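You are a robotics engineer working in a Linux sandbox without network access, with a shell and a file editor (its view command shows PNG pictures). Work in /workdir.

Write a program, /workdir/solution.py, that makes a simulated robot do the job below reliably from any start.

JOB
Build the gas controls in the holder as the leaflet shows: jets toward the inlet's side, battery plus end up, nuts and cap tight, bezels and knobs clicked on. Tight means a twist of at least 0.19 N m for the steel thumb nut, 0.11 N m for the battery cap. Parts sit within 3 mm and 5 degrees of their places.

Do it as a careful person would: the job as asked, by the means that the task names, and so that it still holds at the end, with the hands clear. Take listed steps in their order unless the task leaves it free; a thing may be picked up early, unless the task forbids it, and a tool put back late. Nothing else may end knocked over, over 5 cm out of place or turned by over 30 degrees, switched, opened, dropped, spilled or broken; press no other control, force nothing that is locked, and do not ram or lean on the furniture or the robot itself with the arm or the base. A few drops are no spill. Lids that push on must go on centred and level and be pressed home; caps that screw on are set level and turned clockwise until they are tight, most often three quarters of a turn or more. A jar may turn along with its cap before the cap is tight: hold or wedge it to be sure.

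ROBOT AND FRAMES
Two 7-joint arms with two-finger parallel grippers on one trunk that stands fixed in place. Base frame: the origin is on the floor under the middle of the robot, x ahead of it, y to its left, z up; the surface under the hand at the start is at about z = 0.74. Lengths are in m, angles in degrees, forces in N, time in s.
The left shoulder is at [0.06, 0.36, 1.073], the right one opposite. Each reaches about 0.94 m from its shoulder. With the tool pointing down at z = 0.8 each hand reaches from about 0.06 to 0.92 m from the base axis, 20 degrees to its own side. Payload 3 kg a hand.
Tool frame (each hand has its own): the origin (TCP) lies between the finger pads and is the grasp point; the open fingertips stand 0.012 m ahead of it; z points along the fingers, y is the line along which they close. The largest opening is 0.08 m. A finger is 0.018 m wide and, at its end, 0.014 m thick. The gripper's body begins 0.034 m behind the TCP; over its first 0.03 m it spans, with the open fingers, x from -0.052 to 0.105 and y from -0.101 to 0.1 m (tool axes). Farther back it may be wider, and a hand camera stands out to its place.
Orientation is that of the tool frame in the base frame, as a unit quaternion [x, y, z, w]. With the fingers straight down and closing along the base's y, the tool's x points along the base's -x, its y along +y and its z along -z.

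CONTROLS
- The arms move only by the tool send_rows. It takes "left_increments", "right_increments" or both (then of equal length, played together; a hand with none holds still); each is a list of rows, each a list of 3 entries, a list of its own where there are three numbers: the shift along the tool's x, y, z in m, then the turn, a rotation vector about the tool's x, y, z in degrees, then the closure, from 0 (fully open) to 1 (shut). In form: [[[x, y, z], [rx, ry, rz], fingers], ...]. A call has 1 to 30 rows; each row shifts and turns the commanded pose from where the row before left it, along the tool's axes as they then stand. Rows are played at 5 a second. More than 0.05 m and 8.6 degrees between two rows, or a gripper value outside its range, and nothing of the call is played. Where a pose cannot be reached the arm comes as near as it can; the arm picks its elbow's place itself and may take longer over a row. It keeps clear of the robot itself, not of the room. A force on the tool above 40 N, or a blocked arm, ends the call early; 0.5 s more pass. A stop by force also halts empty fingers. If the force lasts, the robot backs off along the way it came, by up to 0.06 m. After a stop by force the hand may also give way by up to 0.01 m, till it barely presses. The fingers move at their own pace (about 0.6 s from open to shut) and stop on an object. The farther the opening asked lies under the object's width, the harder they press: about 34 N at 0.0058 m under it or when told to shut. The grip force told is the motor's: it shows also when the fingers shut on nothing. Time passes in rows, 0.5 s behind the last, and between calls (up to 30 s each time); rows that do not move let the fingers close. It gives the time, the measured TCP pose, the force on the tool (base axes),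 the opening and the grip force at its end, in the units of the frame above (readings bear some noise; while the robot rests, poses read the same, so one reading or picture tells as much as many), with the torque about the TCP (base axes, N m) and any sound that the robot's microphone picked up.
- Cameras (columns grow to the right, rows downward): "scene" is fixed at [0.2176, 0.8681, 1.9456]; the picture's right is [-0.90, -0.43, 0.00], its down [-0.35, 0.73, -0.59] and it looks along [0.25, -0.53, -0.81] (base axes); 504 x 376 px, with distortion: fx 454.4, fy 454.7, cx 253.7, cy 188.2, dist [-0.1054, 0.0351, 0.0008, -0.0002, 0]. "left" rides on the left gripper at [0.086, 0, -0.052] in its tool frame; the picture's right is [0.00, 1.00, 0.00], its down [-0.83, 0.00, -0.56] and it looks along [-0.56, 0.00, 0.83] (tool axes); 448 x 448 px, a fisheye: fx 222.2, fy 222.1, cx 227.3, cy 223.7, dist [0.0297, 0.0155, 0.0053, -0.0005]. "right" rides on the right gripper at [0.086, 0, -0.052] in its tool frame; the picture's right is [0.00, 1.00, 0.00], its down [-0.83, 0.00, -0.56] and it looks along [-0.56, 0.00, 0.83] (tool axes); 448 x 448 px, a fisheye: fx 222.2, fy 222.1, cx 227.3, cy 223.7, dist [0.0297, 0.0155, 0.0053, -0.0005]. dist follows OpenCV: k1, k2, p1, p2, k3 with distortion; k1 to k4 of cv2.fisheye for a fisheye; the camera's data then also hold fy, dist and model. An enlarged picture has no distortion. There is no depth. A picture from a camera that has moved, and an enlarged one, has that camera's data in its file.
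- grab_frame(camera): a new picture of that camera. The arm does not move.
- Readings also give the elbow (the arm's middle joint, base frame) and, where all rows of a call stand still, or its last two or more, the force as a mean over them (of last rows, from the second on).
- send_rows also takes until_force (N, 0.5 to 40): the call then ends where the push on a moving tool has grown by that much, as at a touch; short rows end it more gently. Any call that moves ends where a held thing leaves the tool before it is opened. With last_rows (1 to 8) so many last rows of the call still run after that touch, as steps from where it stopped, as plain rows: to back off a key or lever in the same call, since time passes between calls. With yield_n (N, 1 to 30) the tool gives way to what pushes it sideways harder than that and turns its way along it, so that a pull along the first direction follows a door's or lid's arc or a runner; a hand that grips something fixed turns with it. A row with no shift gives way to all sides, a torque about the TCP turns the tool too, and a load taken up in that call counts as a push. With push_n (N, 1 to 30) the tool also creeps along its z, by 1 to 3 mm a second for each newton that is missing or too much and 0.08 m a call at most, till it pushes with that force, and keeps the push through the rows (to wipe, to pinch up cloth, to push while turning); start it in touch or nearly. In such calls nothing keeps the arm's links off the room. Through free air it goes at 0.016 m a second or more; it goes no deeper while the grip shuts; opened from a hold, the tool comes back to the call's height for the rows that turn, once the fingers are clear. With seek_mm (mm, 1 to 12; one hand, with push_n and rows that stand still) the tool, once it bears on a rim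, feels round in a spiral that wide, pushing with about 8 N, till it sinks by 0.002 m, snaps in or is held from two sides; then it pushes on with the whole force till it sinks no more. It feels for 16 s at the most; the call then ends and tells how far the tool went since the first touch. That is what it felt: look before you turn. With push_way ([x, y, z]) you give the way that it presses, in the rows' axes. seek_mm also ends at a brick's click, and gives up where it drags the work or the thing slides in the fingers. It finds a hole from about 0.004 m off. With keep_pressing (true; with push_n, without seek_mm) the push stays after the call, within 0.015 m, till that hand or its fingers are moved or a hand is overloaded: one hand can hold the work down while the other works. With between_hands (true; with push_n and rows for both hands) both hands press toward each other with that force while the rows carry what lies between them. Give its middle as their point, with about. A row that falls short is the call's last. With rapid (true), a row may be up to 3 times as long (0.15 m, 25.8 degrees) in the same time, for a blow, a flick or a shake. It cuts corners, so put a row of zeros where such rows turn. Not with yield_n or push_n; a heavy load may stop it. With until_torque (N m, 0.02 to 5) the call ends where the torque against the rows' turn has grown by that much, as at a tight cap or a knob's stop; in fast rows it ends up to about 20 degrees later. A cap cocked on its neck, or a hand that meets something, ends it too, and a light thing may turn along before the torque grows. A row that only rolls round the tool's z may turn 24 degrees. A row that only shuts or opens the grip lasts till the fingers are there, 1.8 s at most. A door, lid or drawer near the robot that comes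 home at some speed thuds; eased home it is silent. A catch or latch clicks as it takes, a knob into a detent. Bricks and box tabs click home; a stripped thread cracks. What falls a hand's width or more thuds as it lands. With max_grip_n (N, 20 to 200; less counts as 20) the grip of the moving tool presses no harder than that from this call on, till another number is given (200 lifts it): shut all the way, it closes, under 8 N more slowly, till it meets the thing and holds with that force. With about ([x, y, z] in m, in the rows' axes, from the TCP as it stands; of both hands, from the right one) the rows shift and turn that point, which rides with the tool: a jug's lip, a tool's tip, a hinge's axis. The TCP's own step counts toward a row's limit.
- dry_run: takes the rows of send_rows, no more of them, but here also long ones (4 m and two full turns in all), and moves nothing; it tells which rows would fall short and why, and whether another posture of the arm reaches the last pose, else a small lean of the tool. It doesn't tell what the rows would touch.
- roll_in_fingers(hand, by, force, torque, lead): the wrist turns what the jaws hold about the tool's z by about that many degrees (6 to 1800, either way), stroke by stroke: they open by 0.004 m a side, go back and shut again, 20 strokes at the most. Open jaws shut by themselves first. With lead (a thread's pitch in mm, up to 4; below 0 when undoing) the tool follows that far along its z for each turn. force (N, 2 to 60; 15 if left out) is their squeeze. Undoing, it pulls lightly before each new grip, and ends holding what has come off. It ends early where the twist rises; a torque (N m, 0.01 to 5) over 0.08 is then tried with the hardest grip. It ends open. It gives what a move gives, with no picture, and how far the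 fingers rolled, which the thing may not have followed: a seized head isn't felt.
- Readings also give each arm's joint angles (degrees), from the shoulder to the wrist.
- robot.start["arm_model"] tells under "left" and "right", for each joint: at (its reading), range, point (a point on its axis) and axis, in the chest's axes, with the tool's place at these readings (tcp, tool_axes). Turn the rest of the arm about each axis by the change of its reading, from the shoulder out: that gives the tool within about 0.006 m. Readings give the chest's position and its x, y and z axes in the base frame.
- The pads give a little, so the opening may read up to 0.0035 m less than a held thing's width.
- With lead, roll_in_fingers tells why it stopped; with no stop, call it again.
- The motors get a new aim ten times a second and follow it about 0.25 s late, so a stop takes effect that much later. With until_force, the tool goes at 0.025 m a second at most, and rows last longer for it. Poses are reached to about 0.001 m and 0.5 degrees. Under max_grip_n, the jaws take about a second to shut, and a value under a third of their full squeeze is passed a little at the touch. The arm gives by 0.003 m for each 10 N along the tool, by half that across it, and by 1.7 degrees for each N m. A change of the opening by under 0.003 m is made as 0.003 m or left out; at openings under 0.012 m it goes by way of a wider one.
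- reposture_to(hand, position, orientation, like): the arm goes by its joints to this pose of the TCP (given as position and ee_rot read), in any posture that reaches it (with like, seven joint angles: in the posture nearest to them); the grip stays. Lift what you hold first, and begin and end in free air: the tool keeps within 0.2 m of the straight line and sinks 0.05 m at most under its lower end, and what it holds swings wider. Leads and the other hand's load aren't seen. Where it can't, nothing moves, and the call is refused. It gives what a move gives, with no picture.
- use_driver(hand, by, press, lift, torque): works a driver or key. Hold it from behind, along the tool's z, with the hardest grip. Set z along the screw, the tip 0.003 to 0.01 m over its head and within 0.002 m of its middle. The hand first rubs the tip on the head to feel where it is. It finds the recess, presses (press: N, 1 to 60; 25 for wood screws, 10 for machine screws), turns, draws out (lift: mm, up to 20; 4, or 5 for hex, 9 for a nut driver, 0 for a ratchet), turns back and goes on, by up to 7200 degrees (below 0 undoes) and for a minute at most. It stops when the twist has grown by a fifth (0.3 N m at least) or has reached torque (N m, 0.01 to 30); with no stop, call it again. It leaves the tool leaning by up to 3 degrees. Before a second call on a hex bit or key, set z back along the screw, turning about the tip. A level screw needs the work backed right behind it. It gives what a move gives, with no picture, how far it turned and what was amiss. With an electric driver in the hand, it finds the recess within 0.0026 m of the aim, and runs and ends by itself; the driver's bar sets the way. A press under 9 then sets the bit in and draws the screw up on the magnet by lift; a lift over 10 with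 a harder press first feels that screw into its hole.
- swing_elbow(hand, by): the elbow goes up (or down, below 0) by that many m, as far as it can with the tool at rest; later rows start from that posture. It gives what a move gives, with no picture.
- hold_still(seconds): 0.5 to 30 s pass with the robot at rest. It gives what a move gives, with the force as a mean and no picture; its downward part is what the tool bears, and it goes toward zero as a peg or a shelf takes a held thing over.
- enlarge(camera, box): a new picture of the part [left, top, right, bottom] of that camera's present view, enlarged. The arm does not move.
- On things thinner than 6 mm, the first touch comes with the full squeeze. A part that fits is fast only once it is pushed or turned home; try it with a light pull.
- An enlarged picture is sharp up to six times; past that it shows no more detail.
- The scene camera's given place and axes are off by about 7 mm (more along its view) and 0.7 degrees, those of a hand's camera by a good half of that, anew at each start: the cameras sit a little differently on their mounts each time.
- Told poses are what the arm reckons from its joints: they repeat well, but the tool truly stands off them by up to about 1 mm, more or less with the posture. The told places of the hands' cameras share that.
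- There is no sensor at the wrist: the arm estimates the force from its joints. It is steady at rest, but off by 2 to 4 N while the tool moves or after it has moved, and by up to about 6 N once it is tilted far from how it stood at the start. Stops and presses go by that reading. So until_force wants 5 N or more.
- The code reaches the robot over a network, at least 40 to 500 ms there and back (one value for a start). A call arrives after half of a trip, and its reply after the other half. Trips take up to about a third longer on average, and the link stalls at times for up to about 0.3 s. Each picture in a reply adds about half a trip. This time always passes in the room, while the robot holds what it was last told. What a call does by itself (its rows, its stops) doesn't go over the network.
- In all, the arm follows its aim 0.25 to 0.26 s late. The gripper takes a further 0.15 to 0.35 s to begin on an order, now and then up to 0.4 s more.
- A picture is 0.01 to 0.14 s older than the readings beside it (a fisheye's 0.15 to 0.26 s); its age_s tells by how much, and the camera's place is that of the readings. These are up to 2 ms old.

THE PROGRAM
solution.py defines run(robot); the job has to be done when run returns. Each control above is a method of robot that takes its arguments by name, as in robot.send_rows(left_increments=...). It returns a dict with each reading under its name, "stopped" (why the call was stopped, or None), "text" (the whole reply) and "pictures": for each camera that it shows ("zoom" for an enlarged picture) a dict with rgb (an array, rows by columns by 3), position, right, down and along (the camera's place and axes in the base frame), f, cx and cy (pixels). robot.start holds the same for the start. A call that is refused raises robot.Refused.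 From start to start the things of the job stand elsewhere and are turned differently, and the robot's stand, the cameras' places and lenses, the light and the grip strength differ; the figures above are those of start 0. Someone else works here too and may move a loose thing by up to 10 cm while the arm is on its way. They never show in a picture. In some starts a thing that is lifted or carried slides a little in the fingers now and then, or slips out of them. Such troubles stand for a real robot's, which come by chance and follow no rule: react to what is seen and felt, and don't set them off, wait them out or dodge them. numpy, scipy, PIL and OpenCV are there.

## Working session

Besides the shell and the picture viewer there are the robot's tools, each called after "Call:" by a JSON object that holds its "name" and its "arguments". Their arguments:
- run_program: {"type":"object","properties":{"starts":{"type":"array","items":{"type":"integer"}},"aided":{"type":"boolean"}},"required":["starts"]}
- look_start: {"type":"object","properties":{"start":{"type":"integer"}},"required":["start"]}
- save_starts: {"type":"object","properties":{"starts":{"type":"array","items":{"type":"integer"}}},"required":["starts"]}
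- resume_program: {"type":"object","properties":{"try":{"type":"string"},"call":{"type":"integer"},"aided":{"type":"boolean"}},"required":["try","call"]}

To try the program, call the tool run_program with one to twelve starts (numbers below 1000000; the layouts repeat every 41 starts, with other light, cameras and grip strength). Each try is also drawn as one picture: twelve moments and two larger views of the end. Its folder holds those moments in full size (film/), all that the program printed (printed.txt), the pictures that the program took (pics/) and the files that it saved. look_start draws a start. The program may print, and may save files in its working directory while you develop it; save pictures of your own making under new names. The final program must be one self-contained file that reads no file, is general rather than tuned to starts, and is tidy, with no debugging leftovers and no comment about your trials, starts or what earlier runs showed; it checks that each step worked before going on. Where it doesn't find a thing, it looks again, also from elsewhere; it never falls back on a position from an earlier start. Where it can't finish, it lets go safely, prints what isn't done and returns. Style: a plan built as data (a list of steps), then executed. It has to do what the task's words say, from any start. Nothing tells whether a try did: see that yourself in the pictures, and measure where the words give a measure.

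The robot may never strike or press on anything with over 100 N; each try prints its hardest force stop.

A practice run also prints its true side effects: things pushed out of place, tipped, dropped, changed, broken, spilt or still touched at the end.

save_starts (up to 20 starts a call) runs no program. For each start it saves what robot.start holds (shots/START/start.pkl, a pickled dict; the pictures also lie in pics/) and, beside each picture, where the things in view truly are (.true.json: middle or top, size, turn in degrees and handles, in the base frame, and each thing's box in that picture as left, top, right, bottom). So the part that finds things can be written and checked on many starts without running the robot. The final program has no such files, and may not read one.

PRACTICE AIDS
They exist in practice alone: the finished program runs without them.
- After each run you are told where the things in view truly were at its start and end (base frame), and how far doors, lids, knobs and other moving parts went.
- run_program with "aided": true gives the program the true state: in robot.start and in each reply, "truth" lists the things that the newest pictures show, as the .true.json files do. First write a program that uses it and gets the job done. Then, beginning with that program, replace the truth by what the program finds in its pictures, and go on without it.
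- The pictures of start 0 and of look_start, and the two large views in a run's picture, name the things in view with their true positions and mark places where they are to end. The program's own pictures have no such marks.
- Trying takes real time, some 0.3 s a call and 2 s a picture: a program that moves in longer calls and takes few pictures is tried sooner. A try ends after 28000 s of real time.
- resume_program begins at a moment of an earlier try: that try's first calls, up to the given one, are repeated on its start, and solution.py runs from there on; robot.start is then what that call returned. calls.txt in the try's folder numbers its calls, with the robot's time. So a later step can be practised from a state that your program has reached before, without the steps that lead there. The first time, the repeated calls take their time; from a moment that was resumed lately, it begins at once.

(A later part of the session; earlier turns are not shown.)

```bash
cd /workdir && wc -l src/*.py && cat /tmp/r0.txt; cat /tmp/top.txt | head -20
```

```text
  219 src/10_geometry.py
  204 src/20_models.py
  208 src/30_vision.py
  197 src/35_search.py
  207 src/40_arm.py
  356 src/50_planning.py
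  148 src/60_bench.py
  156 src/70_skills.py
  234 src/80_build.py
 1929 total
rnd:0 ok reloc 5 rows 3227 53s 
rnd:1 ok reloc 2 rows 2704 87s 
rnd:2 ok reloc 0 rows 2518 55s 
rnd:3 ok reloc 6 rows 3060 125s 
rnd:4 ok reloc 2 rows 2825 54s 
rnd:5 ok reloc 3 rows 2947 117s 
rnd:6 ok reloc 5 rows 3034 108s 
rnd:7 ok reloc 4 rows 3061 126s 
rnd:8 ok reloc 3 rows 2961 36s 
rnd:9 ok reloc 2 rows 2859 56s 
rnd:10 ok reloc 3 rows 2957 50s 
rnd:11 ok reloc 5 rows 3069 78s 
rnd:12 ok reloc 2 rows 2738 77s 
rnd:13 ok reloc 1 rows 2625 55s 
rnd:14 ok reloc 3 rows 2889 63s 
rnd:15 ok reloc 4 rows 2954 28s 
rnd:16 ok reloc 3 rows 3004 62s 
rnd:17 ok reloc 3 rows 2773 74s 
rnd:18 ok reloc 5 rows 3141 61s 
rnd:19 ok reloc 1 rows 2669 46s 
rnd:20 ok reloc 2 rows 2714 41s 
rnd:21 FAIL nut 2 [(array([0.687, 0.149, 0.752]), 90)] reloc 0 rows 1189 42s 
rnd:22 ok reloc 7 rows 3368 103s 
rnd:23 FAIL valve 3 [(array([0.787, 0.326, 0.752]), 90)] reloc 1 rows 544 17s 
rnd:24 ok reloc 2 rows 2730 68s 
rnd:25 ok reloc 4 rows 2941 116s 
rnd:26 ok reloc 4 rows 2922 38s 
rnd:27 ok reloc 3 rows 2669 78s 
rnd:28 ok reloc 3 rows 2852 40s 
rnd:29 ok reloc 4 rows 3005 60s 
top - 07:47:22 up  4:14,  0 users,  load average: 1.32, 1.54, 1.68
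Tasks: 87 total, 3 running, 84 sleep, 0 d-sleep, 0 stopped, 0 zombie
%Cpu(s):  0.0 us,  2.2 sy, 51.1 ni, 44.4 id,  0.0 wa,  0.0 hi,  0.0 si,  2.2 st 
MiB Mem :   3984.7 total,   3271.9 free,    620.0 used,    319.0 buff/cache     
MiB Swap:      0.0 total,      0.0 free,      0.0 used.   3364.7 avail Mem 

  PID USER      PR  NI    VIRT    RES    SHR S  %CPU  %MEM     TIME+ COMMAND
 4959 agent     39  19  409720 107024  48232 R 100.0   2.6   1:51.64 python3.13
    1 root      10 -10   68124  15368  10072 S   0.0   0.4   1:13.18 process_a+
    2 root      20   0       0      0      0 S   0.0   0.0   0:00.00 kthreadd
    3 root      20   0       0      0      0 S   0.0   0.0   0:00.00 pool_work+
    4 root       0 -20       0      0      0 I   0.0   0.0   0:00.00 kworker/R+
    5 root       0 -20       0      0      0 I   0.0   0.0   0:00.00 kworker/R+
    6 root       0 -20       0      0      0 I   0.0   0.0   0:00.00 kworker/R+
    7 root       0 -20       0      0      0 I   0.0   0.0   0:00.00 kworker/R+
```

```bash
cd /workdir && cat src/80_build.py
```

```text
# ---------------------------------------------------------------- building

@dataclass(frozen=True)
class Thread:
    """The twist to tighten with (N m), the lead to follow (mm), and the least turn that shows it has caught (degrees)."""
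    torque: float
    lead: float
    least: float


@dataclass(frozen=True)
class Step:
    """A part goes to a place (mm) on an earlier one.

    Heights are in mm above that place: the part may first meet something at entry, is in once it is under slack,
    and the hand needs room down to let_go. marks are the points to look at when aiming. A part that isn't keyed goes in
    with the tool turned by one of the spins.
    """
    name: str
    kind: Kind
    on: str
    place: tuple
    entry: float
    marks: tuple = ((0, 0, 0),)
    slack: float = 4.0
    let_go: float = 0.0
    thread: Thread = None
    clicks: bool = False
    spins: tuple = (0, 180)
    slants: tuple = (0,)


class Builder(Handler):
    """Carries out steps."""

    def __init__(self, robot):
        super().__init__(robot)
        self.built = {}

    def target(self, step):
        return self.built.get(step.on, self.holder).at @ pose(np.array(step.place) * MM)

    def spares(self, kind):
        return [thing for thing in self.things if thing.loose and thing.kind is kind]

    def carry_out(self, step):
        """Work at a step till it is done or the tries are used up. Tells whether it is done."""
        for _ in range(TRIES):
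            try:
                self.empty_hands()
                self.advance(step)
            except Trouble as trouble:
                print(f"{step.name}: {trouble}")
            if step.name in self.built:
                return True
            trace("mark", self)
        return False

    def advance(self, step):
        """Fit the step's part, or else make one move that brings that nearer."""
        if not self.spares(step.kind):
            self.search([step.kind])
        spares, target = self.spares(step.kind), self.target(step)
        if not spares:
            raise Trouble(f"no {step.kind.name} was found")
        if step.kind in (MANIFOLD, STRIP) and any(self.relocate(thing) for thing in self.shut_in_later(step)):
            return

        def fittings(thing, things):
            return filter(None, (plan_fitting(arm, thing, step, target, things) for arm in self.arms))

        best = min((transfer for thing in spares for transfer in fittings(thing, self.others(thing))),
                   key=lambda transfer: transfer.cost + self.tried[transfer.arm, transfer.hold.thing], default=None)
        for thing in self.others(best and best.hold.thing):
            if thing.loose and lies_under(thing, Thing(step.kind, target)) and self.relocate(thing):
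                return
        if best:
            self.tried[best.arm, best.hold.thing] += 1
            self.fit_in(step, best)
            return
        spares.sort(key=lambda thing: thing.tilt)
        for thing in spares:
            for transfer in fittings(thing, self.fixed()):
                if any(self.relocate(other) for other in crowders(transfer, self.others(thing))):
                    return
        if not any(self.relocate(thing, lambda moved: any(fittings(moved, self.others(thing)))) for thing in spares):
            for thing in spares:
                self.lose(thing)
            raise Trouble(f"no way to take a {step.kind.name} was found")

    def shut_in_later(self, step):
        """The small parts near the holder that the work from this step on would leave no room to take."""
        future, in_the_way = {"holder": self.holder, **self.built}, {}
        for later in PLAN[PLAN.index(step):]:
            in_the_way[later.kind] = self.fixed() + list(future.values())
            future[later.name] = Thing(later.kind, future[later.on].at @ pose(np.array(later.place) * MM))
        for thing in [thing for kind in SMALL_PARTS for thing in self.spares(kind) if kind in in_the_way]:
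            if HOLDER.shape.depth(apply(inverse(self.holder.at), thing.corners)).min() < 0.08:
                if not can_set(self.arms, thing, None if thing.tilt > 60 else 0, in_the_way[thing.kind]):
                    yield thing

    def aim_at(self, arm, step, tool):
        """Measure, with the hand that is to work there, the part that carries the step's part."""
        base, views = self.built.get(step.on, self.holder), []
        for mark in step.marks:
            point = apply(self.target(step), np.array(mark) * MM)
            stops = islice(vantages(arm, point, 0.19, self.things), 2) if mark[0] else viewpoints(arm, tool, point, self.things)
            views += self.views_from(arm, stops, point, 0.03)
        at, support = refit(base.shape, base.at, views, (0, 1, 2, 5) if len(step.marks) > 1 else SHIFTS, self.others(base))
        trace("aim", step, base, at, support, views, self)
        if support < 0.25:
            self.scan(point * (1, 1, 0) + TABLE * UP, 0.12)
            raise Trouble(f"its place on the {base.kind.name} is not seen")
        base.at = at

    def fit_in(self, step, transfer):
        arm, hold, thing = transfer.arm, transfer.hold, transfer.hold.thing
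        trace("fit", step, transfer)
        spin = inverse(self.target(step)) @ transfer.tool @ inverse(hold.tool)
        self.aim_at(arm, step, shift(0, 0, min(step.entry, 15) * MM) @ transfer.tool)
        self.take(arm, hold)
        seat = self.target(step) @ spin
        arm.sounds = ""
        if not any(self.insert(arm, step, seat) for _ in range(2)):
            raise Trouble("it does not go in")
        if step.thread:
            self.screw(arm, step.thread)
        thing.at = seat
        self.let_go(arm, hold.width + 0.01)
        if step.clicks:
            self.press_home(arm, thing)
        if not step.thread and "snap" not in arm.sounds:
            self.check(arm, step, thing, seat @ hold.tool)
        thing.loose = False
        self.built[step.name] = thing

    def insert(self, arm, step, seat):
        """Lower the held part into its place, feeling for the hole if it stops on the rim. Tells whether it went in."""
        hold = arm.held

        def height():
            return (hold.carried(arm.measured).at[2, 3] - seat[2, 3]) / MM

        hovers = [shift(0, 0, (step.entry + above) * MM) @ seat @ hold.tool for above in range(14, 60, 4)]
        hover = next((tool for tool in hovers if room_along(arm, [tool], self.others(hold.thing)) > 0.01), hovers[-1])
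        self.travel(arm, hover)
        self.look_at_load(arm)
        arm.home_in(shift(0, 0, (step.entry + 1.5) * MM) @ seat @ hold.tool, -UP)
        trace("say", arm, "entry", seat @ hold.tool)
        arm.press((height() + 5) * MM, 7)
        trace("say", arm, "press", seat @ hold.tool)
        felt = height() > step.slack and hold.fits(arm.gap) and arm.seek()
        trace("say", arm, f"seek {felt}", seat @ hold.tool) if "since" in arm.reply["text"] else None
        if height() < step.slack + 1.5 * felt and hold.fits(arm.gap):
            return True
        arm.move(pose(UP * (hover - arm.aim)[2, 3]) @ arm.aim, step=4 * MM)
        return False

    def screw(self, arm, thread):
        """Turn the held part till it is tight. If it doesn't catch the thread, take it off again."""
        turned = 0.0
        while turned < 3 * thread.least:
            arm.command("roll_in_fingers", by=1440, force=20, torque=thread.torque, lead=thread.lead)
            trace("say", arm, "roll", None, 80)
            turned += max(arm.reply.get("fingers rolled", 0.0), 200.0)
            if "torque asked for" in (arm.reply["stopped"] or ""):
                if turned > thread.least and arm.gap > arm.held.width:
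                    return
                break
        for _ in range(int(turned / 1440 + 1.5)):
            arm.command("roll_in_fingers", by=-1440, force=30, lead=-thread.lead)
            trace("say", arm, "undo", None, 80)
            if arm.reply["stopped"]:
                break
        raise Trouble("it does not screw on")

    def press_home(self, arm, thing):
        """Press on a part with the fingertips, harder each time, till it snaps."""
        top = apply(thing.at, (0, 0, thing.shape.high[2]))
        tool = upright(pose(top + 0.012 * UP, arm.aim[:3, :3]))
        arm.set_opening(0.015)
        arm.home_in(shift(0, 0, 0.006) @ tool, -UP)
        for force in (20, 28, 35):
            if "snap" not in arm.sounds:
                arm.press(0.022, force, MM)
                trace("say", arm, f"p{force}", tool)
        arm.move(shift(0, 0, 0.035) @ tool, step=0.012)

    def check(self, arm, step, thing, tool):
        """Make sure by sight that a part sits in its place."""
        seat = Thing(thing.kind, thing.at)
        if not self.measure(arm, thing, tool, leaving=True):
            self.lose(thing)
            raise Trouble("it is not seen in its place")
        trace("placed", step, seat.at, thing)
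        turned = angle_apart(thing.at, seat.at) if thing.kind.keyed else thing.tilt
        if np.linalg.norm(thing.middle - seat.middle) > 3 * MM or turned > 6:
            raise Trouble("it does not sit in its place")
        thing.at = pose(thing.middle - seat.middle) @ seat.at


TRIES = 12
ENDS = ((-160, 0, 15), (160, 0, 15))
PLAN = [
    Step("manifold", MANIFOLD, "holder", (0, 0, 27.4), entry=16, marks=ENDS),
    *[Step(f"valve {n}", VALVE, "manifold", (x, 0, 20), entry=14) for n, x in enumerate(PORTS, 1)],
    *[Step(f"spacer {n}", SPACER, "manifold", (x, 0, 20), entry=48, marks=((0, 0, 30),), spins=(0, 90, 180, 270))
      for n, x in enumerate(STUDS, 1)],
    Step("strip", STRIP, "manifold", (0, 0, 37.9), entry=12.5, marks=ENDS, slants=range(-40, 41, 10)),
    *[Step(f"nut {n}", NUT, "manifold", (x, 0, 58.5), entry=10, marks=((0, 0, 5),), slack=8.3, thread=Thread(0.26, 1.25, 1500))
      for n, x in enumerate(STUDS, 1)],
    Step("battery", BATTERY, "strip", (TUBE, 0, 5.2), entry=40, marks=((0, 0, 32),), slack=16, let_go=12),
    Step("cap", CAP, "strip", (TUBE, 0, 37.2), entry=9, slack=5.5, thread=Thread(0.16, 1.8, 400)),
    *[Step(f"bezel {n}", BEZEL, "strip", (x, 0, 16.1), entry=5, marks=((0, 0, 5),), slack=2.8, let_go=2, clicks=True)
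      for n, x in enumerate(PORTS, 1)],
    *[Step(f"knob {n}", KNOB, f"valve {n}", (0, 0, 49.5), entry=13.5, marks=((0, 0, 6),), slack=6, let_go=1.5, clicks=True)
      for n in (1, 2, 3)],
]


def run(robot):
    builder = Builder(robot)
    try:
        builder.survey()
        for step in PLAN:
            if not builder.carry_out(step):
                break
    except Trouble as trouble:
        print(trouble)
    builder.withdraw()
    undone = [step.name for step in PLAN if step.name not in builder.built]
    print("Not done: " + ", ".join(undone) if undone else "The gas controls are built.")
```

```bash
cd /workdir && cat src/10_geometry.py src/20_models.py
```

```text
from collections import Counter
from contextlib import suppress
from dataclasses import dataclass
from functools import cached_property
from itertools import islice, product

import cv2
import numpy as np
from numpy.lib.stride_tricks import sliding_window_view
from scipy import ndimage
from scipy.spatial import ConvexHull
from scipy.spatial.transform import Rotation

MM = 0.001
UP = np.array([0.0, 0.0, 1.0])
TABLE = 0.74
HANDS = ("left", "right")
EVERY_WAY, ON_LEVEL, SHIFTS = (0, 1, 2, 3, 4, 5), (0, 1, 5), (0, 1, 2)


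# ---------------------------------------------------------------- poses (4 x 4 matrices)

def pose(position=(0, 0, 0), rotation=None):
    t = np.eye(4)
    t[:3, 3] = position
    if rotation is not None:
        t[:3, :3] = rotation
    return t


def shift(x=0.0, y=0.0, z=0.0):
    return pose((x, y, z))


def turn(axis, degrees):
    """A turn about "x", "y", "z" or a unit vector."""
    axis = np.eye(3)["xyz".index(axis)] if isinstance(axis, str) else np.asarray(axis, float)
    return pose(rotation=cv2.Rodrigues(axis * np.radians(degrees))[0])


def inverse(t):
    return pose(-t[:3, :3].T @ t[:3, 3], t[:3, :3].T)


def apply(t, points):
    return np.asarray(points, float) @ t[:3, :3].T + t[:3, 3]


def unit(v):
    v = np.asarray(v, float)
    return v / np.maximum(np.linalg.norm(v, axis=-1, keepdims=True), 1e-12)


def rotation_vector(matrix):
    return Rotation.from_matrix(matrix[:3, :3]).as_rotvec()


def angle_between(a, b):
    return float(np.degrees(np.arccos(np.clip(unit(a) @ unit(b), -1, 1))))


def swing(a, b):
    """The least turn that takes direction a to direction b."""
    axis = np.cross(a, b)
    if np.linalg.norm(axis) < 1e-9:
        axis = np.cross(a, (0.6, 0.8, 0.1))
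    return turn(unit(axis), angle_between(a, b))


def about(point, rotation):
    return pose(point) @ rotation @ pose(-np.asarray(point))


def heading(v):
    return float(np.degrees(np.arctan2(v[1], v[0])))


def wrap(degrees):
    return (degrees + 180.0) % 360.0 - 180.0


def distance(a, b):
    return float(np.linalg.norm(a[:3, 3] - b[:3, 3]))


def angle_apart(a, b):
    return float(np.degrees(np.linalg.norm(rotation_vector(inverse(a) @ b))))


# ---------------------------------------------------------------- shapes

class Shape:
    """Convex solids that hide and collide, and the edges that a camera sees. Sizes are given in mm."""

    def __init__(self, paint, spacing=1.0, grain=2.5):
        self.colour, self.spacing, self.grain = paint, spacing, grain
        self.solids, self.cones, self.paints = [], [], []
        self.points, self.tangents, self.skin, self.dabs, self.facing = np.zeros((5, 0, 3))

    def paint(self, colour):
        self.colour = colour
        return self

    def solid(self, corners):
        """Add a convex solid, with points all over its skin, and dabs of its paint well inside its faces."""
        hull = ConvexHull(np.asarray(corners, float) * MM)
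        corners, faces, grain = hull.points[hull.vertices], hull.points[hull.simplices], self.grain * MM
        self.solids.append((corners, np.unique(hull.equations.round(6), axis=0)))
        skin = [corners]
        for a, b, c in faces:
            n = int(np.ceil(np.linalg.norm([a - b, b - c, c - a], axis=1).max() / grain))
            i, j = np.triu_indices(n + 1)
            skin.append(a + np.outer(j / n, b - a) + np.outer(i / n, c - b))
        skin = np.vstack(skin)
        self.skin = np.vstack([self.skin, skin[np.unique(np.floor(skin / grain), axis=0, return_index=True)[1]]])
        areas = np.cumsum(np.linalg.norm(np.cross(faces[:, 1] - faces[:, 0], faces[:, 2] - faces[:, 0]), axis=1))
        count = int(np.clip(hull.area / grain ** 2 / 2, 8, 150))
        chosen = np.searchsorted(areas, (np.arange(count) + 0.5) / count * areas[-1])
        shares = np.random.default_rng(0).dirichlet((3, 3, 3), count)
        self.dabs = np.vstack([self.dabs, (shares[..., None] * faces[chosen]).sum(1)])
        self.facing = np.vstack([self.facing, hull.equations[chosen, :3]])
        self.paints += [self.colour] * count
        return self

    def edge(self, points, tangents):
        self.points = np.vstack([self.points, points * MM])
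        self.tangents = np.vstack([self.tangents, unit(tangents)])
        return self

    def line(self, *corners):
        for a, b in zip(np.array(corners[:-1], float), np.array(corners[1:], float)):
            n = max(1, round(np.linalg.norm(b - a) / self.spacing))
            self.edge(a + np.outer((np.arange(n) + 0.5) / n, b - a), np.tile(b - a, (n, 1)))
        return self

    def ring(self, radius, z, frame=np.eye(4), arc=(0, 360)):
        n = max(16, round(np.radians(arc[1] - arc[0]) * radius / self.spacing))
        a = np.radians(arc[0] + (np.arange(n) + 0.5) / n * (arc[1] - arc[0]))
        points = np.c_[radius * np.cos(a), radius * np.sin(a), np.full(n, z)]
        return self.edge(apply(frame, points), np.c_[-np.sin(a), np.cos(a), 0 * a] @ frame[:3, :3].T)

    def prism(self, outline, axis, low, high, edges=True):
        """A convex outline drawn out along axis 0, 1 or 2."""
        ends = [np.insert(np.array(outline, float), axis, level, axis=1) for level in (low, high)]
        if edges:
            for end in ends:
                self.line(*end, end[0])
            for a, b in zip(*ends):
                self.line(a, b)
        return self.solid(np.vstack(ends))

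    def box(self, x, y, z, edges=True):
        return self.prism([(x[0], y[0]), (x[1], y[0]), (x[1], y[1]), (x[0], y[1])], 2, *z, edges)

    def lathe(self, profile, frame=np.eye(4), rings=None):
        """A convex solid of revolution from (radius, z) pairs; rings lists the pairs that show as edges."""
        a = np.radians(np.arange(0, 360, 18))
        self.solid(apply(frame, [(r * c, r * s, z) for r, z in profile for c, s in zip(np.cos(a), np.sin(a))]))
        for i in range(len(profile)) if rings is None else rings:
            self.ring(*profile[i], frame)
        return self.flanks(profile, frame)

    def flanks(self, profile, frame=np.eye(4), arc=180):
        """A surface of revolution whose outline shows; it runs arc degrees to each side of the x axis."""
        for (r0, z0), (r1, z1) in zip(profile, profile[1:]):
            n = int(abs(z1 - z0) / self.spacing)
            for k in (np.arange(n) + 0.5) / max(n, 1):
                centre = apply(frame, (0, 0, z0 + k * (z1 - z0))) * MM
                radius, slope = (r0 + k * (r1 - r0)) * MM, (r1 - r0) / (z1 - z0)
                self.cones.append([*centre, *frame[:3, 2], radius, slope, np.cos(np.radians(arc))])
        return self

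    def done(self):
        most = max(len(planes) for _, planes in self.solids)
        self.planes = np.array([np.vstack([p] + [p[:1]] * (most - len(p))) for _, p in self.solids])
        self.corners = np.vstack([corners for corners, _ in self.solids])
        self.cones = np.array(self.cones).reshape(-1, 9)
        self.paints = np.array(self.paints)
        self.low, self.high = self.corners.min(0), self.corners.max(0)
        self.middle = (self.low + self.high) / 2
        self.radius = np.linalg.norm(self.corners - self.middle, axis=1).max()
        return self

    def depth(self, points):
        """About how far each point lies outside the shape (below zero inside)."""
        return (self.planes[..., :3] @ points.T + self.planes[..., 3:]).max(1).min(0)

    def hides(self, points, eye, margin=-0.15 * MM):
        """Which points can't be seen from eye, if the shape is larger by margin."""
        ahead = points - eye
        along = np.clip(ahead @ (self.middle - eye) / (ahead ** 2).sum(1), 0, 1)
        if np.linalg.norm(eye + along[:, None] * ahead - self.middle, axis=1).min(initial=9) > self.radius + margin:
            return np.zeros(len(points), bool)
        start = (self.planes[..., :3] @ points.T + self.planes[..., 3:] - margin).astype(np.float32)
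        end = (self.planes[..., :3] @ eye + self.planes[..., 3] - margin).astype(np.float32)[..., None]
        with np.errstate(divide="ignore", invalid="ignore"):
            crossing = start / (start - end)
        enter = np.where(start > 0, np.where(end > 0, 2, crossing), 0).max(1)
        leave = np.where(end > 0, np.where(start > 0, -1, crossing), 1).min(1)
        return (enter < leave).any(0)

    def edges_from(self, eye, every=1):
        """The points and tangents of the edges and outlines that are seen from eye."""
        points, tangents = [self.points[::every]], [self.tangents[::every]]
        if len(self.cones):
            cones = self.cones[::every]
            centre, axis, radius, slope = cones[:, :3], cones[:, 3:6], cones[:, 6:7], cones[:, 7:8]
            height = ((eye - centre) * axis).sum(1, keepdims=True)
            out = eye - centre - height * axis
            cos = (radius + slope * height) / np.maximum(np.linalg.norm(out, axis=1, keepdims=True), 1e-9)
            sin = np.sqrt(1 - np.clip(cos, -1, 1) ** 2)
            for side in (-1, 1):
                spoke = cos * unit(out) + side * sin * np.cross(axis, unit(out))
                seen = (np.abs(cos[:, 0]) < 0.98) & (spoke[:, 0] >= cones[:, 8])
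                points.append((centre + radius * spoke)[seen])
                tangents.append(unit(axis + slope * spoke)[seen])
        points, tangents = np.vstack(points), np.vstack(tangents)
        seen = ~self.hides(points, eye) & (np.abs((tangents * unit(eye - points)).sum(1)) < 0.97)
        return points[seen], tangents[seen]


# ---------------------------------------------------------------- the parts, each standing as it is built in
# x runs along the holder away from the inlet's end, y points to the inlet's side.

STUDS = (-160, 160)
PORTS = (-105, -25, 55)
TUBE = 114
SEAT = 166


def holder_shape():
    shape = Shape("wood", 1.5, 6).box((-205, 205), (-35, 35), (0, 12), False)
    shape.line((205, 35, 12), (205, -35, 12), (-205, -35, 12), (-205, 35, 12), (205, 35, 12))
    shape.box((-162, -115), (23, 33), (11, 12), False).paint("blue")
    for end in (-1, 1):
        shape.box((end * 148.2, end * 184), (-18, 18), (12, 27.4))
        wall = [(172.6, 27.4), (184, 27.4), (184, 42.5), (175.6, 42.5), (172.6, 38)]
        shape.prism([(end * x, z) for x, z in wall], 1, -18, 18)
        for side in (-1, 1):
            wall = [(10.4, 27.4), (18, 27.4), (18, 42.5), (13.4, 42.5), (10.4, 38)]
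            shape.prism([(side * y, z) for y, z in wall], 0, end * 148.2, end * 172.6)
            shape.ring(3.5, 13.4, shift(end * 195, side * 24))
    return shape.done()


def board_shape(length, width, pegs=()):
    x, y = length / 2, width / 2
    shape = Shape("wood", 3, 12).box((-x, x), (-y, y), (0, 14), False)
    shape.line((x, y, 14), (x, -y, 14), (-x, -y, 14), (-x, y, 14), (x, y, 14))
    for peg in pegs:
        shape.lathe([(2.5, 14), (2.5, 28)], shift(*peg), rings=())
    return shape.done()


def leaflet_shape():
    shape = Shape("white", 3, 20).prism([(0, 0), (135, 265), (270, 0)], 0, -210, 210, False)
    return shape.line((-210, 45, 88), (-210, 0, 0), (210, 0, 0), (210, 45, 88)).done()


def manifold_shape():
    shape = Shape("dark", 1.5, 4).box((-172, 172), (-10, 10), (0, 20)).paint("steel")
    for x in STUDS:
        shape.lathe([(3, 20), (3, 55.5), (2.9, 67), (2, 68)], shift(x), rings=(0, 1, 3))
    for x in PORTS:
        shape.ring(4.4, 20, shift(x))
    inlet = shift(-136, 0, 10) @ turn("x", -90)
    shape.paint("brass").lathe([(7.6, 10), (7.6, 18)], inlet)
    return shape.lathe([(5.7, 18), (5.7, 32.5), (4.2, 34)], inlet, rings=(0, 2)).done()


def strip_shape():
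    shape = Shape("steel", 1.5, 5).box((-178, 178), (-29, 29), (18.6, 20.6), False)
    shape.line((178, 29, 20.6), (178, -29, 20.6), (-178, -29, 20.6), (-178, 29, 20.6), (178, 29, 20.6))
    for y in (-29, 29):
        shape.box((-178, 178), (y, y * 27 / 29), (0, 18.6), False)
        shape.line((178, y, 20.6), (178, y, 0), (-178, y, 0), (-178, y, 20.6))
    for x, radius in [(x, 3.8) for x in STUDS] + [(x, 13) for x in PORTS]:
        shape.ring(radius, 20.6, shift(x))
    return shape.paint("black").lathe([(11, 20.6), (11, 44.6)], shift(TUBE)).ring(7.5, 44.6, shift(TUBE)).done()


def valve_shape():
    shape = Shape("brass").box((-11.7, 11.7), (-14.3, 14.3), (0.4, 19.6))
    for side in (-1, 1):
        cheek = [(10.45, 0), (14.6, 0), (14.6, -14), (12.4, -14), (10.45, -11.4)]
        shape.prism([(side * y, z) for y, z in cheek], 0, -12, 12)
    jet = shift(0, 0, 9) @ turn("x", -90)
    shape.lathe([(3.85, 14.6), (3.85, 30.7)], jet).lathe([(4.5, 30.7), (4.5, 36.5), (2.8, 38.5)], jet, rings=(0, 2))
    shape.lathe([(2.9, -10), (3.9, -9), (3.9, 0)], rings=(0, 2))
    round_side = [(4 * np.cos(a), 4 * np.sin(a)) for a in np.radians(np.linspace(-128.7, 128.7, 13))]
    shape.prism(round_side, 2, 27.7, 62.5, False).flanks([(4, 28), (4, 62)], arc=128)
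    shape.ring(3, 63, arc=(-120, 120)).line((-1.5, -2.6, 63), (-1.5, 2.6, 63))
    shape.line((-2.5, -3.1, 28), (-2.5, -3.1, 62), (-2.5, 3.1, 62), (-2.5, 3.1, 28))
    return shape.paint("steel").lathe([(9.4, 20), (9.4, 27.7)]).done()


def spacer_shape():
    return Shape("white").lathe([(7.1, 0), (7.45, 0.3), (7.45, 35.7), (7.1, 36)], rings=(1, 2)).ring(3.45, 36).ring(3.45, 0).done()


def nut_shape():
    shape = Shape("steel").lathe([(11.2, 4), (12.1, 4.6), (12.1, 14.15), (11.6, 15)], rings=(1, 2, 3))
    return shape.lathe([(7.6, 0), (7.6, 4)]).ring(3.3, 15).ring(3.8, 0).done()


def battery_shape():
    shape = Shape("teal").lathe([(6.6, 0), (7.1, 1.5), (7.1, 37)], rings=(1, 2))
    shape.paint("copper").lathe([(7.1, 37), (7.1, 48.3)], rings=(1,))
    return shape.paint("steel").lathe([(2.6, 48.3), (2.6, 50.4)], rings=(1,)).done()


def cap_shape():
    shape = Shape("black").lathe([(14.8, 0.2), (14.8, 22.15), (13.3, 23.65)], rings=(0, 1)).ring(11.5, 0.2)
    return shape.paint("red").lathe([(9, 23.65), (9, 24.65), (7.5, 26)], rings=(0, 1)).done()


def bezel_shape():
    shape = Shape("black").lathe([(23.95, 5.1), (24.2, 8.5), (21.4, 14)])
    return shape.lathe([(12.7, 0), (12.7, 5.1)], rings=(0,)).ring(8.9, 14).ring(8.9, 0).done()


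def with_pointer(shape):
    """The knob's rib and the white line on its top."""
    shape.box((-18.8, -17), (-1.1, 1.1), (7, 23.6), False)
    shape.line((-18.8, 1.1, 7), (-18.8, 1.1, 23.6), (-18.8, -1.1, 23.6), (-18.8, -1.1, 7))
    return shape.line(*[(x, y, 27.3) for x, y in ((-14.7, 1.45), (-3, 1.45), (-3, -1.45), (-14.7, -1.45))])


def knob_shape():
    shape = Shape("steel").lathe([(19, 0), (20.1, 1.6), (20.1, 4.3), (18.3, 6)], rings=(1, 2)).ring(5.2, 0)
    with_pointer(shape.lathe([(18.3, 6), (17.5, 22.9), (15.9, 25.5)], rings=(1,)))
    return shape.paint("black").lathe([(15.9, 25.6), (15, 26.6)]).done()


POINTER = with_pointer(Shape("steel")).done()


@dataclass(frozen=True)
class Grip:
    """The jaws close on the point (x, z in mm), across the part's y axis turned by one of the turns (None: by any).

    An endwise grip closes along the part's axis. It only serves to move a part that lies on its side.
    """
    x: float
    z: float
    width: float
    turns: tuple = None
    cost: float = 0.0
    endwise: bool = False


@dataclass(frozen=True, eq=False)
class Kind:
    """A keyed kind has to be turned the right way. One that is let go up to askew degrees off upright comes to stand."""
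    name: str
    shape: Shape
    count: int = 1
    grips: tuple = ()
    keyed: bool = True
    askew: float = 0.0


ACROSS, ALONG = (0, 180), (90, 270)
HOLDER = Kind("holder", holder_shape())
PEG_BOARD = Kind("board with pegs", board_shape(200, 190, [(x, 57) for x in (-75, -25, 25, 75)]))
PLAIN_BOARD = Kind("plain board", board_shape(230, 210))
LEAFLET = Kind("leaflet", leaflet_shape())
MANIFOLD = Kind("manifold", manifold_shape(), 1, tuple(Grip(x, 11, 20, ACROSS, abs(x) / 20) for x in range(-60, 61, 15)))
STRIP = Kind("strip", strip_shape(), 1, (Grip(0, 11, 58, ACROSS), Grip(TUBE, 34, 22, ALONG, 3)))
VALVE = Kind("valve", valve_shape(), 3, (Grip(0.75, 42, 6.5, ALONG), Grip(0, 42, 8, ACROSS, 1),
                                         Grip(0.75, 52, 6.5, ALONG, 2), Grip(0, 52, 8, ACROSS, 3)), askew=12)
SPACER = Kind("spacer", spacer_shape(), 2, (Grip(0, 25, 15), Grip(0, 31, 15, cost=1), Grip(0, 18, 15, cost=2), Grip(0, 6, 15, cost=3),
                                            Grip(0, 18, 36, cost=3, endwise=True)), keyed=False, askew=11)
NUT = Kind("nut", nut_shape(), 2, (Grip(0, 9.5, 24.5), Grip(0, 7.5, 15, cost=3, endwise=True)), keyed=False, askew=24)
BATTERY = Kind("battery", battery_shape(), 1, (Grip(0, 42, 14.2), Grip(0, 25, 14.2, cost=4),
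                                               Grip(0, 25.2, 50.4, cost=4, endwise=True)), keyed=False, askew=7)
CAP = Kind("cap", cap_shape(), 1, (Grip(0, 12, 30),), keyed=False, askew=24)
BEZEL = Kind("bezel", bezel_shape(), 3, (Grip(0, 8.5, 48.6),), keyed=False, askew=12)
KNOB = Kind("knob", knob_shape(), 3, (Grip(0, 15, 36.6), Grip(0, 6, 40.2, cost=4),
                                      Grip(0, 13.3, 26.6, cost=3, endwise=True)), askew=27)
SMALL_PARTS = (VALVE, SPACER, NUT, BATTERY, CAP, BEZEL, KNOB)


@dataclass(eq=False)
class Thing:
    kind: Kind
    at: np.ndarray
    loose: bool = True

    @property
    def shape(self):
        return self.kind.shape

    @property
    def middle(self):
        return apply(self.at, self.shape.middle)

    @property
    def corners(self):
        return apply(self.at, self.shape.corners)

    @property
    def skin(self):
        return apply(self.at, self.shape.skin)

    @property
    def tilt(self):
        return angle_between(self.at[:3, 2], UP)


# ---------------------------------------------------------------- the gripper, in the tool's frame

FINGER = Shape("black", grain=3).box((-9, 9), (0, 14.5), (-9, 12), False).prism(
    [(8, -9), (16, -9), (27, -26), (27, -37), (8, -37)], 0, -10.5, 10.5, False).done()
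PALM = Shape("white", grain=7).prism(
    [(-22, -32), (22, -32), (27, -42), (34, -100), (-34, -100), (-27, -42)], 1, -105, 105, False).done()
WRIST = Shape("black", grain=6).box((-54, -26), (-17, 17), (-87, -41), False).box((66, 109), (-17, 17), (-87, -42), False)
WRIST.lathe([(48, -100), (85, -125), (85, -150)], rings=()).done()


def gripper(at, opening):
    """The pieces of a gripper that its camera sees, as (shape, pose) pairs."""
    return [(PALM, at)] + [(FINGER, at @ turn("z", side) @ shift(0, opening / 2)) for side in (0, 180)]
```

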